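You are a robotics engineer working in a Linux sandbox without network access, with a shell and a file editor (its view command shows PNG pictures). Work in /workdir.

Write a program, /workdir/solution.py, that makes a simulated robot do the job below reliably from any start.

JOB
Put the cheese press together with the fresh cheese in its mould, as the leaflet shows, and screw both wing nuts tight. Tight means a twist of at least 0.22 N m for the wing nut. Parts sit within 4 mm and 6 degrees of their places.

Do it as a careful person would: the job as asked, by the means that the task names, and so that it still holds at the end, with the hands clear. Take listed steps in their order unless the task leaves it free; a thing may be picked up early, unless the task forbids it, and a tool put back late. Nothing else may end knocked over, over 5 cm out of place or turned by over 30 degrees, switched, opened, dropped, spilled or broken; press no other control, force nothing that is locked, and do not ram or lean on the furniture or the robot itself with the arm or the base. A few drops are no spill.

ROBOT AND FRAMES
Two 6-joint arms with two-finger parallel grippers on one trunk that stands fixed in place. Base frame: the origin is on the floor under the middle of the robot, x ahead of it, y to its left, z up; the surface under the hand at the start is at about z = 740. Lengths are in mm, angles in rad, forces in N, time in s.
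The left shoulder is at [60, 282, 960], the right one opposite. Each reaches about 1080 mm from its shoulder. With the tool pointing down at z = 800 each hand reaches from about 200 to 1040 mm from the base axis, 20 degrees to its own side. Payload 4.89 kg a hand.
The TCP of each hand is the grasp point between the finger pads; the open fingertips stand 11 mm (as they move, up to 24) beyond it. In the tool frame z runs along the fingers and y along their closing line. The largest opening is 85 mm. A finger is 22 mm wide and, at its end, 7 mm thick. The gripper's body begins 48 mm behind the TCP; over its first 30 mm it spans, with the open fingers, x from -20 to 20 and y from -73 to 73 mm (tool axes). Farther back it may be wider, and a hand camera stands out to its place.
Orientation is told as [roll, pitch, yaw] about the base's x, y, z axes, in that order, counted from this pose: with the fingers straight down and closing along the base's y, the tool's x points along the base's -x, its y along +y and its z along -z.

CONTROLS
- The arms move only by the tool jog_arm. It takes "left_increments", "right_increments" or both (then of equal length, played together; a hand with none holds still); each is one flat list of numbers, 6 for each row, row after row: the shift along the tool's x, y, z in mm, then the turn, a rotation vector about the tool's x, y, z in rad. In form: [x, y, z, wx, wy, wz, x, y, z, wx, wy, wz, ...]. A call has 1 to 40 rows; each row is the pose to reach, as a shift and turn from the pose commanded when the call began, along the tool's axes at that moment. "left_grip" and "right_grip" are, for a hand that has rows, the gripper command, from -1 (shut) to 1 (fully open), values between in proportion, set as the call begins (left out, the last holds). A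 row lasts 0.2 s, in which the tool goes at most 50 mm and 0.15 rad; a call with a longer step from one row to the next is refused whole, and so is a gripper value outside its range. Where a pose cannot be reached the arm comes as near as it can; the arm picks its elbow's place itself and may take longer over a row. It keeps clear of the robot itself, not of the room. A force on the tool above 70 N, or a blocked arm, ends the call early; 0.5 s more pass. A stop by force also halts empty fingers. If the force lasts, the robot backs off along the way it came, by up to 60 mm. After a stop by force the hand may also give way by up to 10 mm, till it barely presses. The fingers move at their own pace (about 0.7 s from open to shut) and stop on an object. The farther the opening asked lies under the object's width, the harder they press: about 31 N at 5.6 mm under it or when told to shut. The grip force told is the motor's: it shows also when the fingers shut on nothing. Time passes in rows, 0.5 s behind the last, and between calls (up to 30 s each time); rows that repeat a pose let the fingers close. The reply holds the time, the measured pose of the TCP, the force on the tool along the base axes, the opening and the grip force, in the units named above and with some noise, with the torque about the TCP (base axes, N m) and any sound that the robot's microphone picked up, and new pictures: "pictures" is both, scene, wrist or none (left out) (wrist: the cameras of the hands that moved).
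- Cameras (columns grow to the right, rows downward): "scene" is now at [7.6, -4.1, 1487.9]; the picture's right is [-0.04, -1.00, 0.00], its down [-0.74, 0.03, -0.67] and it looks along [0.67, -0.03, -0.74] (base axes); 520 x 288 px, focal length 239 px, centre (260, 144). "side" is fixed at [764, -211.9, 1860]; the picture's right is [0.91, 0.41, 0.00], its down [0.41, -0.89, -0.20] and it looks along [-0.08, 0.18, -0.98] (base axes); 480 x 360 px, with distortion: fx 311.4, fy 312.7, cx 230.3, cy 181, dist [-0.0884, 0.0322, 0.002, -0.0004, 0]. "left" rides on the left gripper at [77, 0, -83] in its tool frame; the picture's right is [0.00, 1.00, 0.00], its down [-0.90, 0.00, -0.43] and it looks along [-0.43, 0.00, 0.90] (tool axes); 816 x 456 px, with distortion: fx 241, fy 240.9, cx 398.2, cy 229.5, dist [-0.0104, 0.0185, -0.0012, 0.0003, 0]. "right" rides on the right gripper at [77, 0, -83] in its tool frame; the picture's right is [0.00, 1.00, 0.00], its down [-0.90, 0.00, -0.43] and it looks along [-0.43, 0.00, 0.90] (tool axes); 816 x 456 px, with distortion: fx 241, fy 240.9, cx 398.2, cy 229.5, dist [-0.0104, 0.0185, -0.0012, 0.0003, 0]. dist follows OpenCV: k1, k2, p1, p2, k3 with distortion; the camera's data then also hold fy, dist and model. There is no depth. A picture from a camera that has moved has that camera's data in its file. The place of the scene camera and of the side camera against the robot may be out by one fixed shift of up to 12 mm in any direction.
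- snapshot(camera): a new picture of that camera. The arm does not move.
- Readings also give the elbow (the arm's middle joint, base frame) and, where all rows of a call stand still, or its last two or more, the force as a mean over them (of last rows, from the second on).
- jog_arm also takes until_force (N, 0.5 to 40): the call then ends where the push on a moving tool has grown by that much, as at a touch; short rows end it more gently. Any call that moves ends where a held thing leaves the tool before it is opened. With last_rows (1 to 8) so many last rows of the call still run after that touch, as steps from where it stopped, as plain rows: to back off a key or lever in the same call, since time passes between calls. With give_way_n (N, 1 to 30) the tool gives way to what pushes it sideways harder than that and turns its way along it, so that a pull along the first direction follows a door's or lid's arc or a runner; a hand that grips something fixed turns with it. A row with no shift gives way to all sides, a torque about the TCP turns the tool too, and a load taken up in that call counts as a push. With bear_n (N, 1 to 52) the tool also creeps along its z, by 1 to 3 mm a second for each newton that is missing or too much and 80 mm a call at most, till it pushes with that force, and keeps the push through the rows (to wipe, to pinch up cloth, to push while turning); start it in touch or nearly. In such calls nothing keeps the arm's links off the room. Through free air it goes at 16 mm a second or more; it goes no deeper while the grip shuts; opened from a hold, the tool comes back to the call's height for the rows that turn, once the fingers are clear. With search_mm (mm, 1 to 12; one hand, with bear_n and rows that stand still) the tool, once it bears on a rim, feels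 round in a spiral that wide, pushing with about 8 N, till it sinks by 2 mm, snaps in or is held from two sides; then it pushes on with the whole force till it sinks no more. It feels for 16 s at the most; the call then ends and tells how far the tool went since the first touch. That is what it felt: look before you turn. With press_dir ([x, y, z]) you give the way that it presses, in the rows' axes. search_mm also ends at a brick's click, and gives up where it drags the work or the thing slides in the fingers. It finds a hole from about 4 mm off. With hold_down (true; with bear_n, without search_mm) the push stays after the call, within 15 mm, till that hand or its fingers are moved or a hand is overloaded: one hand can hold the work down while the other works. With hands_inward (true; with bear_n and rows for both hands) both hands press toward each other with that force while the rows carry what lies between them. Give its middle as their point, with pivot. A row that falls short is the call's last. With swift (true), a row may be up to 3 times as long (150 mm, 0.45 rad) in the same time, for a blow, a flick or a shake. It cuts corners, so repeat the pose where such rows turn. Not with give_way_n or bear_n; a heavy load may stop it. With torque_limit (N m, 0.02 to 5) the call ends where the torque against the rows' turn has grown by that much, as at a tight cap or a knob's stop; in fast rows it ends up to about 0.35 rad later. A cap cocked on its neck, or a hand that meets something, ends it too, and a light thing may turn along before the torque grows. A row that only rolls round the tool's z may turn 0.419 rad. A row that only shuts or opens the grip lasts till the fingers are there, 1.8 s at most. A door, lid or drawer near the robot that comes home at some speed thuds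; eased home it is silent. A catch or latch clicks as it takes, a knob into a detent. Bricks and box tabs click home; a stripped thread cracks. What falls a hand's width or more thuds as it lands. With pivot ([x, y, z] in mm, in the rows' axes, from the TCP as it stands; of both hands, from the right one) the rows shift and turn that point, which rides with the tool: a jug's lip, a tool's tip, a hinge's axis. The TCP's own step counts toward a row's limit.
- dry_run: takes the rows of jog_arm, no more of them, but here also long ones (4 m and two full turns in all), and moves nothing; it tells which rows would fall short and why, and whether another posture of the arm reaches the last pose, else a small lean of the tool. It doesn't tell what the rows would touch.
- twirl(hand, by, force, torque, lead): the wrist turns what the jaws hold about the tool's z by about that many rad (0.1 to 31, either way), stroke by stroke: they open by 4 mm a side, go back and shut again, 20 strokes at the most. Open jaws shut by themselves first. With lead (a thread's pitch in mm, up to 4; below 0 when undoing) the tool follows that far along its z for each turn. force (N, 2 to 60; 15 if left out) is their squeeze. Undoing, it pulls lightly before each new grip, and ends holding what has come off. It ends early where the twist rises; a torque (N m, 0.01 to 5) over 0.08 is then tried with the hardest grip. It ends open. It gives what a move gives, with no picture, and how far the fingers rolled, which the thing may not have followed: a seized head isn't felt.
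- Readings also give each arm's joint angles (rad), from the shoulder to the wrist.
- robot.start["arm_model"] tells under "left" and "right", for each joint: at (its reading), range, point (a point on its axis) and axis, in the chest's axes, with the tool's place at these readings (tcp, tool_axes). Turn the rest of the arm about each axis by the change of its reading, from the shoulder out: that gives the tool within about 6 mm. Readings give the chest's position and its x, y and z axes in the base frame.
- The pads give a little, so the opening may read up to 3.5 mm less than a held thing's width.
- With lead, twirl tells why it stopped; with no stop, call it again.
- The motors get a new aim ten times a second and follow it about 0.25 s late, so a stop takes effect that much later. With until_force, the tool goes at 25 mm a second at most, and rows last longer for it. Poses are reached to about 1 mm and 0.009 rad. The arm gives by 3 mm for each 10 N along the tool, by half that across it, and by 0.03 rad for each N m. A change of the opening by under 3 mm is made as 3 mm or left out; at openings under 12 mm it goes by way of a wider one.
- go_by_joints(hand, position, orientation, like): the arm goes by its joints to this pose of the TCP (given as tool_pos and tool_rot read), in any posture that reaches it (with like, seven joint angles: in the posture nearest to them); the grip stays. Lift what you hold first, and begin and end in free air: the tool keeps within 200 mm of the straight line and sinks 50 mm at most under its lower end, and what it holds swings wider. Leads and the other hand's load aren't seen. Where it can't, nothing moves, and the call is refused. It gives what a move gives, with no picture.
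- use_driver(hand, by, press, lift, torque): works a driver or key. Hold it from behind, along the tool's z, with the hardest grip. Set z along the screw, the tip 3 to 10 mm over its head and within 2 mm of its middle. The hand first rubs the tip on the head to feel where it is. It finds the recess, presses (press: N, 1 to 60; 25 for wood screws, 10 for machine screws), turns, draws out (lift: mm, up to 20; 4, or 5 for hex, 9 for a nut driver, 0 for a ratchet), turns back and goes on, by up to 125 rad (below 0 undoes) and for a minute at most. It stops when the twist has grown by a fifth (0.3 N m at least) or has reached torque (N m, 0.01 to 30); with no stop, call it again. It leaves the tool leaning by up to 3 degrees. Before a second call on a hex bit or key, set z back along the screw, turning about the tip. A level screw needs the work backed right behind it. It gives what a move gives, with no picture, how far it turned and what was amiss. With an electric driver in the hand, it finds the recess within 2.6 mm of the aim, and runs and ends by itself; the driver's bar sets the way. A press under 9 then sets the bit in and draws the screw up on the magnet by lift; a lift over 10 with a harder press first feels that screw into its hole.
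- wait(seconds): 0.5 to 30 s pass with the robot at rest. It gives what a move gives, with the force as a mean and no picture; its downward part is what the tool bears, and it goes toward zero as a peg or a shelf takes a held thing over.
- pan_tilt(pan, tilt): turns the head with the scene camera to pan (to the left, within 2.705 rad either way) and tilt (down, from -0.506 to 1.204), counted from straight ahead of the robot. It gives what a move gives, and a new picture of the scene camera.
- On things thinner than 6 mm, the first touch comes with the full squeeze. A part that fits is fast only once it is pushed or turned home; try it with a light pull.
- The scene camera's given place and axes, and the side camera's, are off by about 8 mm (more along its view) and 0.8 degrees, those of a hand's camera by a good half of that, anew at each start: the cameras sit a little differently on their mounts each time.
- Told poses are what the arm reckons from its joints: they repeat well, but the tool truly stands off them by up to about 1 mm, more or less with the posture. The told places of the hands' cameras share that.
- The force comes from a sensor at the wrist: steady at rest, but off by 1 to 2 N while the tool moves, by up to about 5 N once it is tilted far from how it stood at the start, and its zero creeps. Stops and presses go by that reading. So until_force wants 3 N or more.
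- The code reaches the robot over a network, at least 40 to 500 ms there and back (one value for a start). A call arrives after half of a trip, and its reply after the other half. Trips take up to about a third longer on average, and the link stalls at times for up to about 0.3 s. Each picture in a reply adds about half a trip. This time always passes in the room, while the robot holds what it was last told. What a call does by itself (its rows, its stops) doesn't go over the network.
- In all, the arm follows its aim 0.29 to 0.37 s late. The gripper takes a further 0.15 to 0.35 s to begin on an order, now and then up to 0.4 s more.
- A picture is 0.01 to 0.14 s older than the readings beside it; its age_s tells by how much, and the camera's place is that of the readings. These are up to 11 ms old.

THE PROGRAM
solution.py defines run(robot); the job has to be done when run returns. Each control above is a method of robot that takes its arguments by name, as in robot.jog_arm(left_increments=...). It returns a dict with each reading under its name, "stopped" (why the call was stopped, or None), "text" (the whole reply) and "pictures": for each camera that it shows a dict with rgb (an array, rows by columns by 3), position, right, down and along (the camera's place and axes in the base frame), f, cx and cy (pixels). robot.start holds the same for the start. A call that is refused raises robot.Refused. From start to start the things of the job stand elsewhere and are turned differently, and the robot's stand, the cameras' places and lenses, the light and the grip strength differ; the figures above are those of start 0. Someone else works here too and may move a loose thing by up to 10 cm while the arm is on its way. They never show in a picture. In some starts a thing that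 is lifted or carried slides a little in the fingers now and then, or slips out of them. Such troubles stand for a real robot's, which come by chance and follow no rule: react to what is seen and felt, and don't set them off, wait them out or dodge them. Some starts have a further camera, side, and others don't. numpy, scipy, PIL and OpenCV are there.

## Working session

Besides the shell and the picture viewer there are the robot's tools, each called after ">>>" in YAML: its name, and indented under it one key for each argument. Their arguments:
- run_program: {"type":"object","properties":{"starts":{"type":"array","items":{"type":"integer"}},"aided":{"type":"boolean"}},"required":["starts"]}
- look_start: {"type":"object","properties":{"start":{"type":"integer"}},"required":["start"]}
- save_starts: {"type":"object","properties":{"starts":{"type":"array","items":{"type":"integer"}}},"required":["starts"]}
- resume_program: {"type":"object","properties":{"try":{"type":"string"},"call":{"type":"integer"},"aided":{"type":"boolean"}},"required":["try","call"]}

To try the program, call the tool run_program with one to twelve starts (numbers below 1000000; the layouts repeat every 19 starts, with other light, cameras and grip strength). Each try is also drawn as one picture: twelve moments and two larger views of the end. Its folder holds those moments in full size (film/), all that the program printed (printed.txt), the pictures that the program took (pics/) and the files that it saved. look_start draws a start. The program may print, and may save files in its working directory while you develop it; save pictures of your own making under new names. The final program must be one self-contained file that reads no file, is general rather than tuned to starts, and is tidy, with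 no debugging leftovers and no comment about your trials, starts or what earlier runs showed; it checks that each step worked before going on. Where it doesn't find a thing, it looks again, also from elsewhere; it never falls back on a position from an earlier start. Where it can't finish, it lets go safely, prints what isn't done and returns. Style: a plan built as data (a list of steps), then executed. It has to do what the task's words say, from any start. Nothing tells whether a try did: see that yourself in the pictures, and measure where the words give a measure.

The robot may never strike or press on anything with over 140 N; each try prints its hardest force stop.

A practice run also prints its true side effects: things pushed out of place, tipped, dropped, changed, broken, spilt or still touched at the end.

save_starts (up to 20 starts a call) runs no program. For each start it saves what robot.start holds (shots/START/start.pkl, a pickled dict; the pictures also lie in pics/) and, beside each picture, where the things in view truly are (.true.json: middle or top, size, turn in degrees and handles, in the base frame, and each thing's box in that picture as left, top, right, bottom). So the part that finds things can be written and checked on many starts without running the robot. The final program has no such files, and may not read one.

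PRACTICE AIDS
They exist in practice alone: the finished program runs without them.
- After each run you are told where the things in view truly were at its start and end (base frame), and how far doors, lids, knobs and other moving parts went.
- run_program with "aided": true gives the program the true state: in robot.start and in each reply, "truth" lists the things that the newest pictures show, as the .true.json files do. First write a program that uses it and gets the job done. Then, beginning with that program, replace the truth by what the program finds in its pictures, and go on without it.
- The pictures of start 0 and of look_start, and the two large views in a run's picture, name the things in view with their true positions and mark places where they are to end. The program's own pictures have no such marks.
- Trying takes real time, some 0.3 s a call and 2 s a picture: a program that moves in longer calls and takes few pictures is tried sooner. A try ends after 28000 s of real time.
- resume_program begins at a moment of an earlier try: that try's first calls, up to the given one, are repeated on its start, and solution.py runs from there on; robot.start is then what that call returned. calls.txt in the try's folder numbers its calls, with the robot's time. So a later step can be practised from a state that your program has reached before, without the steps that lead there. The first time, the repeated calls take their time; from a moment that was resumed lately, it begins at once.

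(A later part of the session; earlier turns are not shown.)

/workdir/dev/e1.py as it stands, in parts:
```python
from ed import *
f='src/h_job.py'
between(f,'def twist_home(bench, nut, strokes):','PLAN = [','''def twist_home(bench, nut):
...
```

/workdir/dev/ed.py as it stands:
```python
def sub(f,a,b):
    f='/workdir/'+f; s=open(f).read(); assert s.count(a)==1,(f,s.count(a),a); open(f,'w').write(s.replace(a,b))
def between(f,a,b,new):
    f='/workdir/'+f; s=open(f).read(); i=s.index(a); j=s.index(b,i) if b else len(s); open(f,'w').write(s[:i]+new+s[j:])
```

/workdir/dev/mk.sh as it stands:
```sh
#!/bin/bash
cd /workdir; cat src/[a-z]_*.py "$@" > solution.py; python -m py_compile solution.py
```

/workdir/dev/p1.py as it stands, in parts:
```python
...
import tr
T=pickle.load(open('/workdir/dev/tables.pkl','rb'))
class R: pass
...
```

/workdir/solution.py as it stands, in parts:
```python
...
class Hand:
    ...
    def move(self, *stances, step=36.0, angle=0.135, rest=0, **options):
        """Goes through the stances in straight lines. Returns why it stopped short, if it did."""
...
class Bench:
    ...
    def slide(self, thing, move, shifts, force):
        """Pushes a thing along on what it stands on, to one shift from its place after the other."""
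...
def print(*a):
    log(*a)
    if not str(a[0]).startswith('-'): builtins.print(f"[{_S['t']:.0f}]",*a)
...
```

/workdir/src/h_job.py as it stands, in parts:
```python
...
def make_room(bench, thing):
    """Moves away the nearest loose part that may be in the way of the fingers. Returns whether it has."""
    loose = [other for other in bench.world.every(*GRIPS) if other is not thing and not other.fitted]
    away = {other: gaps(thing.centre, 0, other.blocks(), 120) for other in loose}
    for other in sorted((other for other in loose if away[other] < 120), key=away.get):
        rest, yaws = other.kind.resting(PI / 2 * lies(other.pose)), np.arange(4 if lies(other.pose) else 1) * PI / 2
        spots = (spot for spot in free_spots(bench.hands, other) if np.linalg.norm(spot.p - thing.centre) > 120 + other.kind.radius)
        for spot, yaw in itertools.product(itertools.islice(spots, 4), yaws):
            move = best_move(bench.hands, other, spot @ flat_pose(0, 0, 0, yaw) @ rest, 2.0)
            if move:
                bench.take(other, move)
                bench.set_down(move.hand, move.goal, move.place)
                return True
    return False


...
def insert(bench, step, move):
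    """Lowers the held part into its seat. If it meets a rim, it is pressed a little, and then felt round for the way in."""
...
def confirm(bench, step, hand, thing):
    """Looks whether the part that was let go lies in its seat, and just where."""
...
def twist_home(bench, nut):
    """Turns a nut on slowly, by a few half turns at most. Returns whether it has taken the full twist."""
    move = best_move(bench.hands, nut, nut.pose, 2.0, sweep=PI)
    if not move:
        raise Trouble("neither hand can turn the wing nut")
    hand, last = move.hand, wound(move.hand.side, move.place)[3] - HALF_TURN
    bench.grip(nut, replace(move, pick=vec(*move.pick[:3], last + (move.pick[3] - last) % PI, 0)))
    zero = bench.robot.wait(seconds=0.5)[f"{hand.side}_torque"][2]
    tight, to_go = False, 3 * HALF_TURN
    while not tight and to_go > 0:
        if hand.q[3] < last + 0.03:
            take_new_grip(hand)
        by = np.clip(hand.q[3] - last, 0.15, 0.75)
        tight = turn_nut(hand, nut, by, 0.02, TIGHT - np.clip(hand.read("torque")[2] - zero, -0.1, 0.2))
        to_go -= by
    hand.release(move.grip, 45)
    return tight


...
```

```bash
cd /workdir; for d in runs/042_*; do echo $d; grep "REL cheese" $d/log.txt | cut -c1-120; grep "REL stroke" $d/log.txt | sed 's/.* F //' | tr '\n' ' ' | cut -c1-330; echo; done
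```

```text
runs/042_start109
[266|132]   REL cheese true [0. 1.] [-1. -1.] [ 0. -1.] [ 1. -3.] seen [-0.7 -0.2] [ 0.5 -1.8]
[310|154]   REL cheese true [0. 0.] [0. 1.] [0. 0.] [ 1. -1.] seen [0.3 0.9] [1.5 0.1]
[-0.3  0.   0.3]  [ 0.   0.8 -0.3]  [-0.3  1.1 -0.5]  [-1.   0.4 -0.3]  [0.1 0.  0.4]  [-0.2 -0.2  0.3]  [0.8 0.4 0.6]  [-0.3  0.4  0. ]  

runs/042_start201
[322|130]   REL cheese true [0. 0.] [-1. -1.] [-1. -1.] [-4. -2.] seen [-1.5 -1. ] [-2.7 -1.4]
[386|153]   REL cheese true [0. 0.] [0. 1.] [-1.  1.] [-2.  0.] seen [-1.2  0.7] [-1.6 -0.5]
[428|170]   REL cheese true [0. 0.] [0. 1.] [1. 1.] [-1.  0.] seen [0.7 1. ] [-0.5 -0.2]
[477|192]   REL cheese true [1. 1.] [1. 1.] [0. 1.] [-1.  0.] seen [-0.1  0.8] [-0.5 -0.4]
[-0.6 -0.9  2.3]  [ 1.2 -2.  -0.3] stopped in row 7 (right hand): the force on the tool changed by as much as was asked; the commanded pose now lies on the row's line, as far along as the tool got [ 3.7 -1.7 -0.5]  [ 0.8 -0.5 -1. ]  [ 0.4  0.1 -1.2]  [-0.1 -0.8  0.2]  [-0.1 -1.9 -0.6]  [ 0.6 -1.1 -0.8]  [-0.5 -0.7  0.8]  [-1.5 -

runs/042_start221
[290|162]   REL cheese true [ 1. -1.] [2. 0.] [1. 1.] [2. 0.] seen [0.6 1.5] [1.4 0.3]
[328|184]   REL cheese true [0. 0.] [0. 0.] [ 1. -1.] [1. 0.] seen [0.2 0.1] [ 1.  -0.7]
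[ 0.5 -0.5  0.2]  [ 0.7  0.5 -0.1]  [-0.4  1.2  0.2]  [-0.5 -0.5  0.2]  [-0.1 -0.6 -0.2]  [ 0.3 -0.9  0.1]  [ 0.9 -0.1  0.2]  [-0.2  0.7  0. ]  

runs/042_start300
[290|143]   REL cheese true [1. 0.] [1. 0.] [1. 0.] [1. 1.] seen [1.2 0.5] [1.2 0.9]
[343|166]   REL cheese true [0. 0.] [ 0. -1.] [0. 0.] [0. 0.] seen [-0.2  0.1] [ 0.2 -0.3]
[ 1.1  1.8 -0.6]  [-0.8  1.3 -0.1]  [0.5 0.1 0.1]  [ 0.3  0.9 -0.4]  [1.9 0.8 1.7]  [ 1.2  1.3 -0.5]  [-0.2  2.1 -0.6]  [ 0.   1.2 -0.7]  

runs/042_start304
[243|130]   REL cheese true [0. 0.] [0. 0.] [0. 0.] [-2.  1.] seen [-0.1 -0.2] [-0.9  0.2]
[289|153]   REL cheese true [1. 0.] [2. 0.] [1. 0.] [0. 0.] seen [1.4 0.5] [ 0.6 -0.3]
[-1.3  0.5  0.7]  [-1.9 -2.4  0.9]  [ 1.2 -2.9  0.4]  [-0.2 -0.4  0.2]  [ 0.   0.5 -0.1]  [-1.3  1.4 -0.1]  [-2.   0.3 -0.5]  [ 0.3 -0.2  0.1]  

runs/042_start308
[284|149]   REL cheese true [-1.  0.] [-1.  0.] [ 0. -1.] [ 2. -1.] seen [ 0.4 -0.7] [ 1.6 -1.1]
[324|171]   REL cheese true [0. 1.] [-1.  1.] [0. 0.] [1. 1.] seen [-0.4  0.2] [0.8 0.2]
[-0.5  0.4 -0.1]  [ 0.9 -0.3 -0.2]  [ 0.4  0.5 -0.2]  [-0.2  0.8  0.1]  [-0.7 -0.6  0. ]  [ 0.4 -0.8 -0.2]  [ 0.1  0.1 -0.2]  [ 1.1  1.  -0.1]  [-0.3  0.2  0. ]  [0.  0.1 0.2]  
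```

```bash
cd /workdir && python - <<'E'
import sys; sys.path.insert(0,'/workdir/dev')
from ed import *
sub('src/h_job.py','''        if move:
            bench.slide(pushed, move, shifts, 4)
            confirm(bench, step, move.hand, thing)
''','''        if not move:
            break
        bench.slide(pushed, move, shifts, 4)
        confirm(bench, step, move.hand, thing)
''')
E
dev/mk.sh; cp solution.py v/final_candidate_4.py; md5sum solution.py; diff v/final_candidate_3.py solution.py; grep -n -i "truth\|debug\|open(\|pickle\|start [0-9]\|run [0-9]" solution.py; awk 'length>140' solution.py | wc -l; sed -n 1,32p solution.py
```

```text
9958a624ec79c2bad7869810778192c9  solution.py
1601,1602c1601,1602
<     def slide(self, thing, move, shift, force):
<         """Pushes a thing along on what it stands on."""
---
>     def slide(self, thing, move, shifts, force):
>         """Pushes a thing along on what it stands on, to one shift from its place after the other."""
1605,1606c1605,1607
<         before = hand.measured.p
<         hand.move(hand.q + np.r_[shift[:2], 0, 0, 0], step=np.clip(np.linalg.norm(shift) / 8, 0.6, 3), rest=2, until_force=force)
---
>         start, before = hand.q, hand.measured.p
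>         for shift in shifts:
>             hand.move(start + np.r_[shift[:2], 0, 0, 0], step=np.clip(np.linalg.norm(shift) / 8, 0.6, 3), rest=2, until_force=force)
1738c1739
<             bench.slide(base, move, goal.p - base.pose.p, 25)
---
>             bench.slide(base, move, [goal.p - base.pose.p], 25)
1860c1861,1862
<     """Slides a part of the stack till it stands over the middle of the base."""
---
>     """Slides a part of the stack till it stands over the middle of the base. The cheese is out of the fingers' reach:
>     for it the mould is led round a small circle, so that its wall nudges the cheese inward."""
1862,1865c1864,1874
<     for _ in range(4):
<         middle = world.the(BASE).pose.p
<         pushed = world.the(MOULD) if step.kind is CHEESE else thing  # the cheese is out of the fingers' reach
<         offsets = (np.array([thing.pose.p, pushed.pose.p]) - middle) * (1, 1, 0)
---
>     pushed, allowed = (world.the(MOULD), 1.6) if step.kind is CHEESE else (thing, 2.2)
>     for attempt in range(4):
>         offsets = (np.array([thing.pose.p, pushed.pose.p]) - world.the(BASE).pose.p) * (1, 1, 0)
>         inward, home = offsets[1] - offsets[0], -offsets.mean(0)
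>         if step.kind is CHEESE and (attempt == 0 or np.linalg.norm(inward) > 1.5):
>             bearings = math.atan2(inward[1], inward[0]) + np.arange(7) * PI / 3
>             shifts = [3.6 * heading(bearing) - offsets[1] for bearing in bearings] + [-offsets[1]]
>         elif np.linalg.norm(offsets, axis=1).max() > allowed:
>             shifts = [home + 0.5 * unit(home)]
>         else:
>             break
1867c1876
<         if np.linalg.norm(offsets, axis=1).max() < 2.2 or np.linalg.norm(offsets.mean(0)) < 0.8 or not move:
---
>         if not move:
1869c1878
<         bench.slide(pushed, move, -offsets.mean(0) - 0.5 * unit(offsets.mean(0)), 4)
---
>         bench.slide(pushed, move, shifts, 4)
0
"""Puts the cheese press together round the fresh cheese and screws both wing nuts tight.

Lengths are in mm, angles in rad, forces in N; places are in the robot's base frame unless a name says otherwise.
"""
import copy
import itertools
import math
from dataclasses import dataclass, field, replace
from functools import cached_property

import cv2
import numpy as np
from scipy.optimize import least_squares
from scipy.spatial.transform import Rotation

PI = math.pi
rad = math.radians
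UP = np.array([0.0, 0.0, 1.0])
TOOL_DOWN = np.diag([-1.0, 1.0, -1.0])
HANDS = ("left", "right")


class Trouble(Exception):
    """A step did not work out; it may be tried again."""


class Hopeless(Trouble):
    """Trying again would not help."""


# ---------------------------------------------------------------- poses
```

>>> run_program:
  starts: [312,313,314,315,316,317,318,319,320,321,322,323]

```text
start 312: the program ran to its end; ended at 1574 s after 647 calls; force stops 0; side effects: none; picture: runs/043_start312/film.png
truly, at the start (base frame, mm): cheese press base middle [738.0, -36.0, 858.0], turned 94.0 degrees; whey tray middle [530.0, -38.0, 750.0], turned -77.0 degrees; mould strainer middle [586.0, 315.0, 749.0], turned -76.0 degrees; cheese mould middle [737.0, 350.0, 772.0], turned -170.0 degrees; fresh cheese middle [589.0, 82.0, 761.0], turned 158.0 degrees; press follower middle [524.0, 195.0, 757.0], turned -26.0 degrees; pusher block middle [553.0, -513.0, 763.0], turned -141.0 degrees; press bar middle [490.0, -330.0, 749.0], turned 95.0 degrees; spring spacer middle [655.0, -317.0, 747.0], turned -59.0 degrees; press spring middle [567.0, -153.0, 759.0], turned -74.0 degrees; brass collar middle [486.0, -523.0, 744.0], turned -46.0 degrees; spring spacer middle [598.0, -263.0, 747.0], turned -174.0 degrees; press spring middle [645.0, -369.0, 759.0], turned -86.0 degrees; brass collar middle [590.0, -321.0, 744.0], turned -69.0 degrees; wing nut middle [627.0, -571.0, 749.0], turned -2.0 degrees; wing nut middle [570.0, -207.0, 749.0], turned -108.0 degrees
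truly, at the end (base frame, mm): cheese press base middle [742.0, -43.0, 858.0], turned 94.0 degrees; whey tray middle [742.0, -43.0, 781.0], turned -86.0 degrees; mould strainer middle [742.0, -42.0, 783.0], turned -79.0 degrees; cheese mould middle [742.0, -43.0, 811.0], turned -169.0 degrees; fresh cheese middle [741.0, -43.0, 799.0], turned 157.0 degrees; press follower middle [742.0, -42.0, 837.0], turned -26.0 degrees; pusher block middle [742.0, -41.0, 853.0], turned -81.0 degrees; press bar middle [742.0, -43.0, 885.0], turned 93.0 degrees; spring spacer middle [737.0, 43.0, 901.0], turned -72.0 degrees; press spring middle [748.0, -129.0, 927.0], turned -80.0 degrees; brass collar middle [736.0, 42.0, 950.0], turned 11.0 degrees; spring spacer middle [747.0, -128.0, 901.0], turned 175.0 degrees; press spring middle [735.0, 42.0, 927.0], turned -111.0 degrees; brass collar middle [747.0, -128.0, 950.0], turned -77.0 degrees; wing nut middle [737.0, 42.0, 966.0], turned 169.0 degrees; wing nut middle [747.0, -128.0, 966.0], turned -134.0 degrees
- look the table over
- see that the base stands within reach
- set the whey tray between the pins of the base
- set the strainer into the tray
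- stand the mould in the strainer
- put the cheese into the mould
- lay the follower on the cheese
- set the pusher block over the follower's knob
- slide the bar down both rods
- slide a spacer onto a rod
- slide a spacer onto a rod
- slide a spring onto a rod
- slide a spring onto a rod
- slide a collar onto a rod
- slide a collar onto a rod
- screw a wing nut down a rod
- screw a wing nut down a rod
- tighten both wing nuts
- take the hands clear
The press is put together and both wing nuts are tight.

start 313: the program ran to its end; ended at 1574 s after 738 calls; force stops 0; side effects: none; picture: runs/043_start313/film.png
truly, at the start (base frame, mm): cheese press base middle [762.0, -109.0, 858.0], turned -141.0 degrees; whey tray middle [572.0, 121.0, 750.0], turned -127.0 degrees; mould strainer middle [573.0, 275.0, 749.0], turned -172.0 degrees; cheese mould middle [760.0, 312.0, 772.0], turned -38.0 degrees; fresh cheese middle [699.0, 128.0, 771.0], turned 8.0 degrees; press follower middle [810.0, 208.0, 757.0], turned 103.0 degrees; pusher block middle [611.0, -361.0, 763.0], turned -139.0 degrees; press bar middle [547.0, -397.0, 749.0], turned -90.0 degrees; spring spacer middle [599.0, -102.0, 747.0], turned 93.0 degrees; press spring middle [515.0, -112.0, 759.0], turned -155.0 degrees; brass collar middle [649.0, -583.0, 744.0], turned -146.0 degrees; spring spacer middle [538.0, -205.0, 747.0], turned 11.0 degrees; press spring middle [626.0, -303.0, 759.0], turned -117.0 degrees; brass collar middle [618.0, -483.0, 744.0], turned -169.0 degrees; wing nut middle [557.0, -595.0, 749.0], turned 132.0 degrees; wing nut middle [685.0, -337.0, 749.0], turned -171.0 degrees
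truly, at the end (base frame, mm): cheese press base middle [752.0, -107.0, 858.0], turned -144.0 degrees; whey tray middle [752.0, -106.0, 781.0], turned -145.0 degrees; mould strainer middle [752.0, -105.0, 783.0], turned -174.0 degrees; cheese mould middle [750.0, -105.0, 811.0], turned -39.0 degrees; fresh cheese middle [751.0, -107.0, 799.0], turned 12.0 degrees; press follower middle [750.0, -106.0, 837.0], turned 97.0 degrees; pusher block middle [751.0, -105.0, 853.0], turned 175.0 degrees; press bar middle [752.0, -107.0, 885.0], turned -145.0 degrees; spring spacer middle [683.0, -157.0, 902.0], turned 92.0 degrees; press spring middle [821.0, -60.0, 927.0], turned -180.0 degrees; brass collar middle [821.0, -57.0, 950.0], turned -119.0 degrees; spring spacer middle [821.0, -58.0, 901.0], turned -2.0 degrees; press spring middle [682.0, -156.0, 928.0], turned -120.0 degrees; brass collar middle [683.0, -157.0, 950.0], turned -175.0 degrees; wing nut middle [822.0, -58.0, 966.0], turned -52.0 degrees; wing nut middle [683.0, -157.0, 966.0], turned 120.0 degrees
- look the table over
- see that the base stands within reach
- set the whey tray between the pins of the base
- set the strainer into the tray
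- stand the mould in the strainer
- put the cheese into the mould
- lay the follower on the cheese
  trouble: it has slipped out of the fingers
  trouble: the follower is no longer where it was seen
- set the pusher block over the follower's knob
- slide the bar down both rods
- slide a spacer onto a rod
- slide a spacer onto a rod
- slide a spring onto a rod
- slide a spring onto a rod
- slide a collar onto a rod
- slide a collar onto a rod
  trouble: it has slipped out of the fingers
- screw a wing nut down a rod
  trouble: the wing nut is no longer where it was seen
- screw a wing nut down a rod
- tighten both wing nuts
- take the hands clear
The press is put together and both wing nuts are tight.

start 314: the program ran to its end; ended at 1517 s after 756 calls; force stops 0; side effects: none; picture: runs/043_start314/film.png
truly, at the start (base frame, mm): cheese press base middle [594.0, -82.0, 858.0], turned 170.0 degrees; whey tray middle [542.0, 90.0, 750.0], turned 176.0 degrees; mould strainer middle [522.0, 276.0, 749.0], turned 165.0 degrees; cheese mould middle [692.0, 321.0, 772.0], turned -47.0 degrees; fresh cheese middle [699.0, 62.0, 761.0], turned 180.0 degrees; press follower middle [816.0, 310.0, 757.0], turned -63.0 degrees; pusher block middle [829.0, -30.0, 763.0], turned -42.0 degrees; press bar middle [512.0, -345.0, 749.0], turned -94.0 degrees; spring spacer middle [573.0, -208.0, 747.0], turned -128.0 degrees; press spring middle [633.0, -409.0, 759.0], turned -124.0 degrees; brass collar middle [636.0, -219.0, 744.0], turned 36.0 degrees; spring spacer middle [627.0, -365.0, 747.0], turned -178.0 degrees; press spring middle [589.0, -446.0, 759.0], turned 137.0 degrees; brass collar middle [604.0, -307.0, 744.0], turned -126.0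 degrees; wing nut middle [532.0, -552.0, 749.0], turned -46.0 degrees; wing nut middle [613.0, -580.0, 749.0], turned 94.0 degrees
truly, at the end (base frame, mm): cheese press base middle [594.0, -85.0, 858.0], turned 169.0 degrees; whey tray middle [593.0, -84.0, 781.0], turned 169.0 degrees; mould strainer middle [592.0, -83.0, 783.0], turned 178.0 degrees; cheese mould middle [592.0, -84.0, 811.0], turned -47.0 degrees; fresh cheese middle [592.0, -82.0, 799.0], turned 177.0 degrees; press follower middle [592.0, -83.0, 837.0], turned -64.0 degrees; pusher block middle [592.0, -84.0, 853.0], turned -15.0 degrees; press bar middle [594.0, -84.0, 885.0], turned 168.0 degrees; spring spacer middle [510.0, -68.0, 902.0], turned -123.0 degrees; press spring middle [509.0, -69.0, 928.0], turned -128.0 degrees; brass collar middle [509.0, -68.0, 950.0], turned 28.0 degrees; spring spacer middle [678.0, -101.0, 901.0], turned 168.0 degrees; press spring middle [676.0, -101.0, 927.0], turned 68.0 degrees; brass collar middle [677.0, -101.0, 950.0], turned -161.0 degrees; wing nut middle [510.0, -68.0, 966.0], turned -37.0 degrees; wing nut middle [677.0, -101.0, 966.0], turned -148.0 degrees
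truly, parts that move: pantry door turns from 0 (shut) to 100 (open) degrees: 0 at the start, 0 to 0 on the way, 0 at the end
- look the table over
- see that the base stands within reach
- set the whey tray between the pins of the base
- set the strainer into the tray
  trouble: the strainer is no longer where it was seen
- stand the mould in the strainer
- put the cheese into the mould
- lay the follower on the cheese
- set the pusher block over the follower's knob
- slide the bar down both rods
- slide a spacer onto a rod
- slide a spacer onto a rod
- slide a spring onto a rod
- slide a spring onto a rod
  trouble: it has slipped out of the fingers
- slide a collar onto a rod
- slide a collar onto a rod
- screw a wing nut down a rod
- screw a wing nut down a rod
- tighten both wing nuts
- take the hands clear
The press is put together and both wing nuts are tight.

start 315: the program ran to its end; ended at 1674 s after 702 calls; force stops 0; side effects: none; picture: runs/043_start315/film.png
truly, at the start (base frame, mm): cheese press base middle [792.0, -2.0, 858.0], turned -73.0 degrees; whey tray middle [570.0, 204.0, 750.0], turned -171.0 degrees; mould strainer middle [860.0, 214.0, 749.0], turned -67.0 degrees; cheese mould middle [582.0, 373.0, 772.0], turned 113.0 degrees; fresh cheese middle [893.0, 337.0, 761.0], turned 137.0 degrees; press follower middle [765.0, 334.0, 757.0], turned -100.0 degrees; pusher block middle [595.0, 2.0, 763.0], turned -95.0 degrees; press bar middle [581.0, -415.0, 749.0], turned -84.0 degrees; spring spacer middle [539.0, -36.0, 747.0], turned -42.0 degrees; press spring middle [661.0, -242.0, 759.0], turned -8.0 degrees; brass collar middle [628.0, -164.0, 744.0], turned 101.0 degrees; spring spacer middle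 [574.0, -131.0, 747.0], turned -153.0 degrees; press spring middle [644.0, -72.0, 759.0], turned -79.0 degrees; brass collar middle [550.0, -223.0, 744.0], turned 124.0 degrees; wing nut middle [674.0, -500.0, 749.0], turned 37.0 degrees; wing nut middle [690.0, -329.0, 749.0], turned -50.0 degrees
truly, at the end (base frame, mm): cheese press base middle [791.0, -3.0, 858.0], turned -71.0 degrees; whey tray middle [792.0, -3.0, 781.0], turned -161.0 degrees; mould strainer middle [792.0, -4.0, 783.0], turned -52.0 degrees; cheese mould middle [792.0, -5.0, 811.0], turned 118.0 degrees; fresh cheese middle [791.0, -5.0, 799.0], turned 109.0 degrees; press follower middle [792.0, -5.0, 837.0], turned -98.0 degrees; pusher block middle [792.0, -4.0, 853.0], turned -98.0 degrees; press bar middle [791.0, -3.0, 885.0], turned -71.0 degrees; spring spacer middle [763.0, 78.0, 901.0], turned -51.0 degrees; press spring middle [761.0, 79.0, 927.0], turned -13.0 degrees; brass collar middle [819.0, -84.0, 950.0], turned 100.0 degrees; spring spacer middle [818.0, -83.0, 902.0], turned -151.0 degrees; press spring middle [818.0, -84.0, 928.0], turned -79.0 degrees; brass collar middle [763.0, 78.0, 950.0], turned 137.0 degrees; wing nut middle [763.0, 78.0, 966.0], turned 140.0 degrees; wing nut middle [819.0, -83.0, 966.0], turned -13.0 degrees
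- look the table over
- see that the base stands within reach
- set the whey tray between the pins of the base
- set the strainer into the tray
- stand the mould in the strainer
- put the cheese into the mould
- lay the follower on the cheese
  trouble: the follower was not between the fingers (7 mm)
- set the pusher block over the follower's knob
- slide the bar down both rods
- slide a spacer onto a rod
- slide a spacer onto a rod
- slide a spring onto a rod
- slide a spring onto a rod
- slide a collar onto a rod
- slide a collar onto a rod
- screw a wing nut down a rod
- screw a wing nut down a rod
- tighten both wing nuts
- take the hands clear
The press is put together and both wing nuts are tight.

start 316: the program ran to its end; ended at 1542 s after 674 calls; force stops 0; side effects: none; picture: runs/043_start316/film.png
truly, at the start (base frame, mm): cheese press base middle [761.0, -50.0, 858.0], turned 180.0 degrees; whey tray middle [550.0, 198.0, 750.0], turned 2.0 degrees; mould strainer middle [480.0, 383.0, 749.0], turned -115.0 degrees; cheese mould middle [601.0, 378.0, 772.0], turned -64.0 degrees; fresh cheese middle [807.0, 129.0, 761.0], turned 103.0 degrees; press follower middle [822.0, 376.0, 757.0], turned -49.0 degrees; pusher block middle [644.0, -426.0, 763.0], turned 127.0 degrees; press bar middle [496.0, -295.0, 749.0], turned -91.0 degrees; spring spacer middle [620.0, -253.0, 747.0], turned 106.0 degrees; press spring middle [579.0, -114.0, 759.0], turned -19.0 degrees; brass collar middle [511.0, -95.0, 744.0], turned 126.0 degrees; spring spacer middle [601.0, -184.0, 747.0], turned -29.0 degrees; press spring middle [464.0, -89.0, 759.0], turned 153.0 degrees; brass collar middle [517.0, -502.0, 744.0], turned 76.0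 degrees; wing nut middle [434.0, -409.0, 749.0], turned -120.0 degrees; wing nut middle [583.0, -53.0, 749.0], turned -65.0 degrees
truly, at the end (base frame, mm): cheese press base middle [726.0, -30.0, 858.0], turned -178.0 degrees; whey tray middle [725.0, -31.0, 781.0], turned 2.0 degrees; mould strainer middle [725.0, -31.0, 783.0], turned -116.0 degrees; cheese mould middle [726.0, -30.0, 811.0], turned -63.0 degrees; fresh cheese middle [724.0, -29.0, 800.0], turned 101.0 degrees; press follower middle [726.0, -29.0, 838.0], turned -49.0 degrees; pusher block middle [726.0, -30.0, 854.0], turned 126.0 degrees; press bar middle [726.0, -29.0, 886.0], turned -178.0 degrees; spring spacer middle [810.0, -27.0, 901.0], turned 102.0 degrees; press spring middle [641.0, -33.0, 928.0], turned -20.0 degrees; brass collar middle [641.0, -33.0, 950.0], turned 124.0 degrees; spring spacer middle [641.0, -32.0, 902.0], turned -36.0 degrees; press spring middle [811.0, -28.0, 927.0], turned 146.0 degrees; brass collar middle [810.0, -28.0, 950.0], turned 154.0 degrees; wing nut middle [811.0, -27.0, 966.0], turned -27.0 degrees; wing nut middle [641.0, -33.0, 966.0], turned 167.0 degrees
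truly, parts that move: pantry door turns from 0 (shut) to 100 (open) degrees: 0 at the start, 0 to 0 on the way, 0 at the end
- look the table over
- see that the base stands within reach
- set the whey tray between the pins of the base
- set the strainer into the tray
- stand the mould in the strainer
- put the cheese into the mould
- lay the follower on the cheese
- set the pusher block over the follower's knob
- slide the bar down both rods
- slide a spacer onto a rod
- slide a spacer onto a rod
- slide a spring onto a rod
- slide a spring onto a rod
- slide a collar onto a rod
- slide a collar onto a rod
- screw a wing nut down a rod
- screw a wing nut down a rod
- tighten both wing nuts
- take the hands clear
The press is put together and both wing nuts are tight.

start 317: the program ran to its end; ended at 1557 s after 710 calls; force stops 0; side effects: none; picture: runs/043_start317/film.png
truly, at the start (base frame, mm): cheese press base middle [586.0, 59.0, 858.0], turned 22.0 degrees; whey tray middle [547.0, 250.0, 750.0], turned -89.0 degrees; mould strainer middle [505.0, 434.0, 749.0], turned 34.0 degrees; cheese mould middle [623.0, 401.0, 772.0], turned -93.0 degrees; fresh cheese middle [812.0, 285.0, 768.0], turned -77.0 degrees; press follower middle [754.0, 387.0, 757.0], turned -86.0 degrees; pusher block middle [617.0, -92.0, 763.0], turned 175.0 degrees; press bar middle [470.0, -201.0, 749.0], turned -91.0 degrees; spring spacer middle [590.0, -426.0, 747.0], turned -14.0 degrees; press spring middle [837.0, -48.0, 759.0], turned -67.0 degrees; brass collar middle [560.0, -88.0, 744.0], turned -154.0 degrees; spring spacer middle [646.0, -261.0, 747.0], turned 29.0 degrees; press spring middle [537.0, -265.0, 759.0], turned 136.0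 degrees; brass collar middle [628.0, -165.0, 744.0], turned 109.0 degrees; wing nut middle [529.0, -325.0, 749.0], turned 21.0 degrees; wing nut middle [491.0, -464.0, 749.0], turned 61.0 degrees
truly, at the end (base frame, mm): cheese press base middle [584.0, 58.0, 858.0], turned 21.0 degrees; whey tray middle [583.0, 58.0, 781.0], turned -68.0 degrees; mould strainer middle [582.0, 58.0, 783.0], turned 37.0 degrees; cheese mould middle [583.0, 58.0, 811.0], turned -96.0 degrees; fresh cheese middle [584.0, 58.0, 799.0], turned -128.0 degrees; press follower middle [584.0, 58.0, 837.0], turned -87.0 degrees; pusher block middle [584.0, 58.0, 853.0], turned 170.0 degrees; press bar middle [583.0, 58.0, 885.0], turned -159.0 degrees; spring spacer middle [663.0, 89.0, 901.0], turned -6.0 degrees; press spring middle [661.0, 90.0, 927.0], turned -52.0 degrees; brass collar middle [504.0, 26.0, 950.0], turned -157.0 degrees; spring spacer middle [504.0, 28.0, 901.0], turned 28.0 degrees; press spring middle [505.0, 25.0, 927.0], turned 131.0 degrees; brass collar middle [663.0, 89.0, 950.0], turned 87.0 degrees; wing nut middle [504.0, 27.0, 966.0], turned -43.0 degrees; wing nut middle [663.0, 89.0, 966.0], turned 150.0 degrees
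- look the table over
- see that the base stands within reach
- set the whey tray between the pins of the base
  trouble: it has slipped out of the fingers
- set the strainer into the tray
- stand the mould in the strainer
- put the cheese into the mould
- lay the follower on the cheese
- set the pusher block over the follower's knob
- slide the bar down both rods
- slide a spacer onto a rod
- slide a spacer onto a rod
- slide a spring onto a rod
- slide a spring onto a rod
- slide a collar onto a rod
- slide a collar onto a rod
- screw a wing nut down a rod
- screw a wing nut down a rod
  trouble: it has slipped out of the fingers
- tighten both wing nuts
- take the hands clear
The press is put together and both wing nuts are tight.

start 318: the program ran to its end; ended at 1610 s after 745 calls; force stops 0; side effects: none; picture: runs/043_start318/film.png
truly, at the start (base frame, mm): cheese press base middle [658.0, 27.0, 858.0], turned -87.0 degrees; whey tray middle [501.0, -17.0, 750.0], turned 95.0 degrees; mould strainer middle [503.0, 402.0, 749.0], turned -1.0 degrees; cheese mould middle [648.0, 388.0, 772.0], turned -84.0 degrees; fresh cheese middle [820.0, 294.0, 761.0], turned -142.0 degrees; press follower middle [755.0, 424.0, 757.0], turned -142.0 degrees; pusher block middle [506.0, 149.0, 763.0], turned 38.0 degrees; press bar middle [504.0, -204.0, 749.0], turned -92.0 degrees; spring spacer middle [592.0, -214.0, 747.0], turned -142.0 degrees; press spring middle [655.0, -122.0, 759.0], turned -46.0 degrees; brass collar middle [660.0, -293.0, 744.0], turned 78.0 degrees; spring spacer middle [773.0, -48.0, 747.0], turned 111.0 degrees; press spring middle [551.0, -406.0, 759.0], turned 30.0 degrees; brass collar middle [441.0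, -213.0, 744.0], turned 74.0 degrees; wing nut middle [516.0, -466.0, 749.0], turned 84.0 degrees; wing nut middle [607.0, -377.0, 749.0], turned -95.0 degrees
truly, at the end (base frame, mm): cheese press base middle [658.0, 27.0, 858.0], turned -87.0 degrees; whey tray middle [658.0, 27.0, 781.0], turned 94.0 degrees; mould strainer middle [658.0, 25.0, 783.0], turned -4.0 degrees; cheese mould middle [657.0, 25.0, 811.0], turned -100.0 degrees; press follower middle [657.0, 25.0, 837.0], turned -155.0 degrees; pusher block middle [656.0, 25.0, 853.0], turned 39.0 degrees; press bar middle [658.0, 26.0, 885.0], turned -87.0 degrees; spring spacer middle [653.0, 112.0, 901.0], turned -147.0 degrees; press spring middle [665.0, -57.0, 928.0], turned -48.0 degrees; brass collar middle [663.0, -59.0, 950.0], turned 71.0 degrees; spring spacer middle [663.0, -58.0, 902.0], turned 100.0 degrees; press spring middle [651.0, 111.0, 927.0], turned -153.0 degrees; brass collar middle [653.0, 112.0, 950.0], turned 48.0 degrees; wing nut middle [653.0, 111.0, 966.0], turned 132.0 degrees; wing nut middle [663.0, -58.0, 966.0], turned -42.0 degrees; pantry door middle [99.0, -590.0, 1023.0], turned to 0.0 degrees (shut 0.0, open 100.0)
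truly, parts that move: pantry door turns from 0 (shut) to 100 (open) degrees: 0 at the start, 0 to 0 on the way, 0 at the end
- look the table over
- see that the base stands within reach
- set the whey tray between the pins of the base
- set the strainer into the tray
- stand the mould in the strainer
- put the cheese into the mould
- lay the follower on the cheese
- set the pusher block over the follower's knob
- slide the bar down both rods
- slide a spacer onto a rod
- slide a spacer onto a rod
- slide a spring onto a rod
- slide a spring onto a rod
- slide a collar onto a rod
- slide a collar onto a rod
- screw a wing nut down a rod
- screw a wing nut down a rod
- tighten both wing nuts
- take the hands clear
The press is put together and both wing nuts are tight.

start 319: the program ran to its end; ended at 1520 s after 692 calls; force stops 0; side effects: none; picture: runs/043_start319/film.png
truly, at the start (base frame, mm): cheese press base middle [678.0, 16.0, 858.0], turned -178.0 degrees; whey tray middle [540.0, 266.0, 750.0], turned 90.0 degrees; mould strainer middle [661.0, 375.0, 749.0], turned -104.0 degrees; cheese mould middle [518.0, 451.0, 772.0], turned -57.0 degrees; fresh cheese middle [797.0, 286.0, 761.0], turned 173.0 degrees; press follower middle [812.0, 161.0, 757.0], turned -155.0 degrees; pusher block middle [638.0, -133.0, 763.0], turned 166.0 degrees; press bar middle [488.0, -185.0, 749.0], turned 87.0 degrees; spring spacer middle [606.0, 164.0, 747.0], turned 22.0 degrees; press spring middle [540.0, -246.0, 759.0], turned -131.0 degrees; brass collar middle [517.0, -9.0, 744.0], turned -10.0 degrees; spring spacer middle [646.0, -258.0, 747.0], turned -104.0 degrees; press spring middle [625.0, -213.0, 759.0], turned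 -22.0 degrees; brass collar middle [489.0, -337.0, 744.0], turned -67.0 degrees; wing nut middle [565.0, -417.0, 749.0], turned 4.0 degrees; wing nut middle [558.0, -164.0, 749.0], turned 77.0 degrees
truly, at the end (base frame, mm): cheese press base middle [677.0, 16.0, 858.0], turned -179.0 degrees; whey tray middle [677.0, 17.0, 781.0], turned 91.0 degrees; mould strainer middle [675.0, 17.0, 783.0], turned -103.0 degrees; cheese mould middle [675.0, 18.0, 811.0], turned -57.0 degrees; fresh cheese middle [675.0, 18.0, 799.0], turned 174.0 degrees; press follower middle [676.0, 18.0, 837.0], turned -156.0 degrees; pusher block middle [677.0, 17.0, 853.0], turned 165.0 degrees; press bar middle [677.0, 17.0, 885.0], turned -179.0 degrees; spring spacer middle [592.0, 15.0, 902.0], turned 15.0 degrees; press spring middle [760.0, 18.0, 927.0], turned -155.0 degrees; brass collar middle [591.0, 14.0, 950.0], turned -15.0 degrees; spring spacer middle [762.0, 18.0, 901.0], turned -114.0 degrees; press spring middle [591.0, 14.0, 928.0], turned -25.0 degrees; brass collar middle [762.0, 19.0, 950.0], turned 170.0 degrees; wing nut middle [762.0, 18.0, 966.0], turned -161.0 degrees; wing nut middle [592.0, 15.0, 966.0], turned -121.0 degrees
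- look the table over
- see that the base stands within reach
- set the whey tray between the pins of the base
- set the strainer into the tray
  trouble: the strainer is no longer where it was seen
- stand the mould in the strainer
- put the cheese into the mould
- lay the follower on the cheese
- set the pusher block over the follower's knob
- slide the bar down both rods
- slide a spacer onto a rod
- slide a spacer onto a rod
- slide a spring onto a rod
- slide a spring onto a rod
- slide a collar onto a rod
- slide a collar onto a rod
- screw a wing nut down a rod
- screw a wing nut down a rod
- tighten both wing nuts
- take the hands clear
The press is put together and both wing nuts are tight.

start 320: the program ran to its end; ended at 1724 s after 704 calls; force stops 0; side effects: none; picture: runs/043_start320/film.png
truly, at the start (base frame, mm): cheese press base middle [770.0, 6.0, 858.0], turned -88.0 degrees; whey tray middle [595.0, 199.0, 750.0], turned 23.0 degrees; mould strainer middle [528.0, 375.0, 749.0], turned -92.0 degrees; cheese mould middle [631.0, 345.0, 772.0], turned 67.0 degrees; fresh cheese middle [815.0, 239.0, 771.0], turned 157.0 degrees; press follower middle [753.0, 375.0, 757.0], turned -24.0 degrees; pusher block middle [517.0, -48.0, 763.0], turned 34.0 degrees; press bar middle [552.0, 52.0, 749.0], turned 20.0 degrees; spring spacer middle [490.0, -197.0, 747.0], turned -144.0 degrees; press spring middle [494.0, -332.0, 759.0], turned -67.0 degrees; brass collar middle [619.0, -304.0, 744.0], turned 10.0 degrees; spring spacer middle [552.0, -310.0, 747.0], turned -90.0 degrees; press spring middle [521.0, -497.0, 759.0], turned -114.0 degrees; brass collar middle [494.0, -376.0, 744.0], turned -169.0 degrees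; wing nut middle [623.0, -430.0, 749.0], turned -145.0 degrees; wing nut middle [557.0, -231.0, 749.0], turned -14.0 degrees
truly, at the end (base frame, mm): cheese press base middle [772.0, 5.0, 858.0], turned -87.0 degrees; whey tray middle [771.0, 6.0, 781.0], turned 4.0 degrees; mould strainer middle [772.0, 5.0, 783.0], turned -59.0 degrees; cheese mould middle [771.0, 4.0, 811.0], turned 54.0 degrees; fresh cheese middle [771.0, 4.0, 799.0], turned 162.0 degrees; press follower middle [771.0, 4.0, 837.0], turned -33.0 degrees; pusher block middle [772.0, 4.0, 853.0], turned 35.0 degrees; press bar middle [771.0, 5.0, 885.0], turned 93.0 degrees; spring spacer middle [777.0, -80.0, 902.0], turned -150.0 degrees; press spring middle [777.0, -79.0, 928.0], turned -66.0 degrees; brass collar middle [777.0, -80.0, 950.0], turned 17.0 degrees; spring spacer middle [767.0, 91.0, 901.0], turned -85.0 degrees; press spring middle [766.0, 90.0, 927.0], turned -51.0 degrees; brass collar middle [766.0, 90.0, 950.0], turned 172.0 degrees; wing nut middle [767.0, 90.0, 966.0], turned 148.0 degrees; wing nut middle [777.0, -79.0, 966.0], turned -59.0 degrees
- look the table over
- see that the base stands within reach
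- set the whey tray between the pins of the base
- set the strainer into the tray
- stand the mould in the strainer
- put the cheese into the mould
- lay the follower on the cheese
- set the pusher block over the follower's knob
- slide the bar down both rods
- slide a spacer onto a rod
- slide a spacer onto a rod
- slide a spring onto a rod
- slide a spring onto a rod
- slide a collar onto a rod
  trouble: it has slipped out of the fingers
- slide a collar onto a rod
- screw a wing nut down a rod
- screw a wing nut down a rod
  trouble: it has slipped out of the fingers
- tighten both wing nuts
- take the hands clear
The press is put together and both wing nuts are tight.

start 321: the program ran to its end; ended at 1436 s after 668 calls; force stops 0; side effects: none; picture: runs/043_start321/film.png
truly, at the start (base frame, mm): cheese press base middle [650.0, 35.0, 858.0], turned -90.0 degrees; whey tray middle [495.0, 112.0, 750.0], turned 97.0 degrees; mould strainer middle [534.0, 431.0, 749.0], turned -26.0 degrees; cheese mould middle [656.0, 427.0, 772.0], turned 121.0 degrees; fresh cheese middle [564.0, 272.0, 761.0], turned 146.0 degrees; press follower middle [869.0, 345.0, 757.0], turned 26.0 degrees; pusher block middle [605.0, 190.0, 763.0], turned -176.0 degrees; press bar middle [481.0, -205.0, 749.0], turned 93.0 degrees; spring spacer middle [832.0, -53.0, 747.0], turned 171.0 degrees; press spring middle [806.0, 24.0, 759.0], turned 51.0 degrees; brass collar middle [558.0, -217.0, 744.0], turned -67.0 degrees; spring spacer middle [547.0, -110.0, 747.0], turned -93.0 degrees; press spring middle [479.0, -12.0, 759.0], turned 57.0 degrees; brass collar middle [499.0, -429.0, 744.0], turned -34.0 degrees; wing nut middle [552.0,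 -479.0, 749.0], turned 168.0 degrees; wing nut middle [586.0, -395.0, 749.0], turned -116.0 degrees
truly, at the end (base frame, mm): cheese press base middle [647.0, 33.0, 858.0], turned -89.0 degrees; whey tray middle [647.0, 33.0, 781.0], turned 91.0 degrees; mould strainer middle [648.0, 32.0, 783.0], turned -28.0 degrees; cheese mould middle [647.0, 31.0, 811.0], turned 108.0 degrees; fresh cheese middle [647.0, 33.0, 799.0], turned 129.0 degrees; press follower middle [646.0, 32.0, 837.0], turned 28.0 degrees; pusher block middle [646.0, 32.0, 853.0], turned 154.0 degrees; press bar middle [647.0, 32.0, 885.0], turned 91.0 degrees; spring spacer middle [646.0, 119.0, 901.0], turned -111.0 degrees; press spring middle [648.0, -53.0, 927.0], turned 50.0 degrees; brass collar middle [649.0, -51.0, 950.0], turned -70.0 degrees; spring spacer middle [648.0, -52.0, 902.0], turned -96.0 degrees; press spring middle [644.0, 116.0, 927.0], turned 47.0 degrees; brass collar middle [645.0, 118.0, 950.0], turned 49.0 degrees; wing nut middle [646.0, 118.0, 966.0], turned 170.0 degrees; wing nut middle [648.0, -52.0, 966.0], turned -13.0 degrees
- look the table over
- see that the base stands within reach
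- set the whey tray between the pins of the base
- set the strainer into the tray
- stand the mould in the strainer
- put the cheese into the mould
- lay the follower on the cheese
- set the pusher block over the follower's knob
- slide the bar down both rods
- slide a spacer onto a rod
- slide a spacer onto a rod
- slide a spring onto a rod
- slide a spring onto a rod
- slide a collar onto a rod
- slide a collar onto a rod
- screw a wing nut down a rod
- screw a wing nut down a rod
- tighten both wing nuts
- take the hands clear
The press is put together and both wing nuts are tight.

start 322: the program ran to its end; ended at 1646 s after 677 calls; force stops 0; side effects: none; picture: runs/043_start322/film.png
truly, at the start (base frame, mm): cheese press base middle [597.0, 25.0, 858.0], turned -1.0 degrees; whey tray middle [498.0, 182.0, 750.0], turned 94.0 degrees; mould strainer middle [528.0, 345.0, 749.0], turned -150.0 degrees; cheese mould middle [715.0, 417.0, 772.0], turned 128.0 degrees; fresh cheese middle [818.0, 160.0, 761.0], turned -139.0 degrees; press follower middle [828.0, 258.0, 757.0], turned -66.0 degrees; pusher block middle [836.0, 54.0, 763.0], turned -140.0 degrees; press bar middle [481.0, -189.0, 749.0], turned 79.0 degrees; spring spacer middle [450.0, 25.0, 747.0], turned -108.0 degrees; press spring middle [577.0, -245.0, 759.0], turned 66.0 degrees; brass collar middle [623.0, -348.0, 744.0], turned -152.0 degrees; spring spacer middle [836.0, -45.0, 747.0], turned 150.0 degrees; press spring middle [597.0, -88.0, 759.0], turned 7.0 degrees; brass collar middle [561.0, -333.0, 744.0], turned 125.0 degrees; wing nut middle [589.0, -469.0, 749.0], turned -17.0 degrees; wing nut middle [495.0, -338.0, 749.0], turned 1.0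 degrees
truly, at the end (base frame, mm): cheese press base middle [598.0, 26.0, 858.0], turned -2.0 degrees; whey tray middle [599.0, 26.0, 781.0], turned 88.0 degrees; mould strainer middle [601.0, 26.0, 783.0], turned -152.0 degrees; cheese mould middle [601.0, 26.0, 811.0], turned 112.0 degrees; fresh cheese middle [600.0, 26.0, 799.0], turned -141.0 degrees; press follower middle [601.0, 25.0, 837.0], turned -66.0 degrees; pusher block middle [601.0, 26.0, 853.0], turned 175.0 degrees; press bar middle [599.0, 26.0, 885.0], turned -3.0 degrees; spring spacer middle [513.0, 30.0, 901.0], turned -113.0 degrees; press spring middle [511.0, 28.0, 927.0], turned 40.0 degrees; brass collar middle [684.0, 23.0, 950.0], turned -156.0 degrees; spring spacer middle [684.0, 23.0, 902.0], turned -137.0 degrees; press spring middle [684.0, 23.0, 928.0], turned 66.0 degrees; brass collar middle [513.0, 29.0, 950.0], turned 96.0 degrees; wing nut middle [513.0, 30.0, 966.0], turned 170.0 degrees; wing nut middle [683.0, 23.0, 966.0], turned -30.0 degrees
- look the table over
- see that the base stands within reach
- set the whey tray between the pins of the base
- set the strainer into the tray
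- stand the mould in the strainer
- put the cheese into the mould
- lay the follower on the cheese
- set the pusher block over the follower's knob
- slide the bar down both rods
- slide a spacer onto a rod
- slide a spacer onto a rod
- slide a spring onto a rod
- slide a spring onto a rod
- slide a collar onto a rod
- slide a collar onto a rod
- screw a wing nut down a rod
- screw a wing nut down a rod
- tighten both wing nuts
- take the hands clear
The press is put together and both wing nuts are tight.

start 323: the program ran to its end; ended at 1587 s after 685 calls; force stops 0; side effects: none; picture: runs/043_start323/film.png
truly, at the start (base frame, mm): cheese press base middle [656.0, 26.0, 858.0], turned -92.0 degrees; whey tray middle [510.0, 240.0, 750.0], turned 108.0 degrees; mould strainer middle [557.0, 424.0, 749.0], turned 1.0 degrees; cheese mould middle [779.0, 424.0, 772.0], turned -50.0 degrees; fresh cheese middle [634.0, 234.0, 768.0], turned 109.0 degrees; press follower middle [821.0, 142.0, 757.0], turned -160.0 degrees; pusher block middle [526.0, -291.0, 763.0], turned -12.0 degrees; press bar middle [506.0, -84.0, 749.0], turned 83.0 degrees; spring spacer middle [649.0, -256.0, 747.0], turned -176.0 degrees; press spring middle [602.0, -129.0, 759.0], turned -169.0 degrees; brass collar middle [518.0, -394.0, 744.0], turned -38.0 degrees; spring spacer middle [605.0, -449.0, 747.0], turned 38.0 degrees; press spring middle [787.0, -9.0, 759.0], turned 156.0 degrees; brass collar middle [522.0, -466.0, 744.0], turned -50.0 degrees; wing nut middle [586.0, -186.0, 749.0], turned 87.0 degrees; wing nut middle [636.0, -323.0, 749.0], turned -37.0 degrees
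truly, at the end (base frame, mm): cheese press base middle [651.0, 30.0, 858.0], turned -94.0 degrees; whey tray middle [652.0, 29.0, 781.0], turned 86.0 degrees; mould strainer middle [651.0, 28.0, 783.0], turned 0.0 degrees; cheese mould middle [651.0, 29.0, 811.0], turned -52.0 degrees; fresh cheese middle [650.0, 30.0, 799.0], turned 66.0 degrees; press follower middle [650.0, 29.0, 837.0], turned -161.0 degrees; pusher block middle [650.0, 30.0, 853.0], turned -11.0 degrees; press bar middle [651.0, 29.0, 885.0], turned 86.0 degrees; spring spacer middle [646.0, -55.0, 902.0], turned 178.0 degrees; press spring middle [645.0, -54.0, 928.0], turned -174.0 degrees; brass collar middle [645.0, -55.0, 950.0], turned -43.0 degrees; spring spacer middle [657.0, 115.0, 901.0], turned 79.0 degrees; press spring middle [655.0, 116.0, 927.0], turned 132.0 degrees; brass collar middle [656.0, 115.0, 950.0], turned -2.0 degrees; wing nut middle [646.0, -55.0, 966.0], turned 44.0 degrees; wing nut middle [657.0, 115.0, 966.0], turned 169.0 degrees
- look the table over
- see that the base stands within reach
- set the whey tray between the pins of the base
- set the strainer into the tray
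- stand the mould in the strainer
- put the cheese into the mould
- lay the follower on the cheese
- set the pusher block over the follower's knob
- slide the bar down both rods
- slide a spacer onto a rod
  trouble: the spacer is no longer where it was seen
- slide a spacer onto a rod
- slide a spring onto a rod
- slide a spring onto a rod
- slide a collar onto a rod
- slide a collar onto a rod
- screw a wing nut down a rod
- screw a wing nut down a rod
- tighten both wing nuts
- take the hands clear
The press is put together and both wing nuts are tight.
```

```bash
cd /workdir && md5sum solution.py v/final_candidate_4.py; ls runs/043_start318/film runs/043_start318/pics | head -14; python -c "
from PIL import Image; print(Image.open('runs/043_start318/film.png').size)"
```

```text
9958a624ec79c2bad7869810778192c9  solution.py
9958a624ec79c2bad7869810778192c9  v/final_candidate_4.py
runs/043_start318/film:
00_0s.png
01_45s.png
02_126s.png
03_183s.png
04_260s.png
05_366s.png
06_569s.png
07_792s.png
08_975s.png
09_1140s.png
10_1411s.png
11_1610s.png

(1280, 1000)
```

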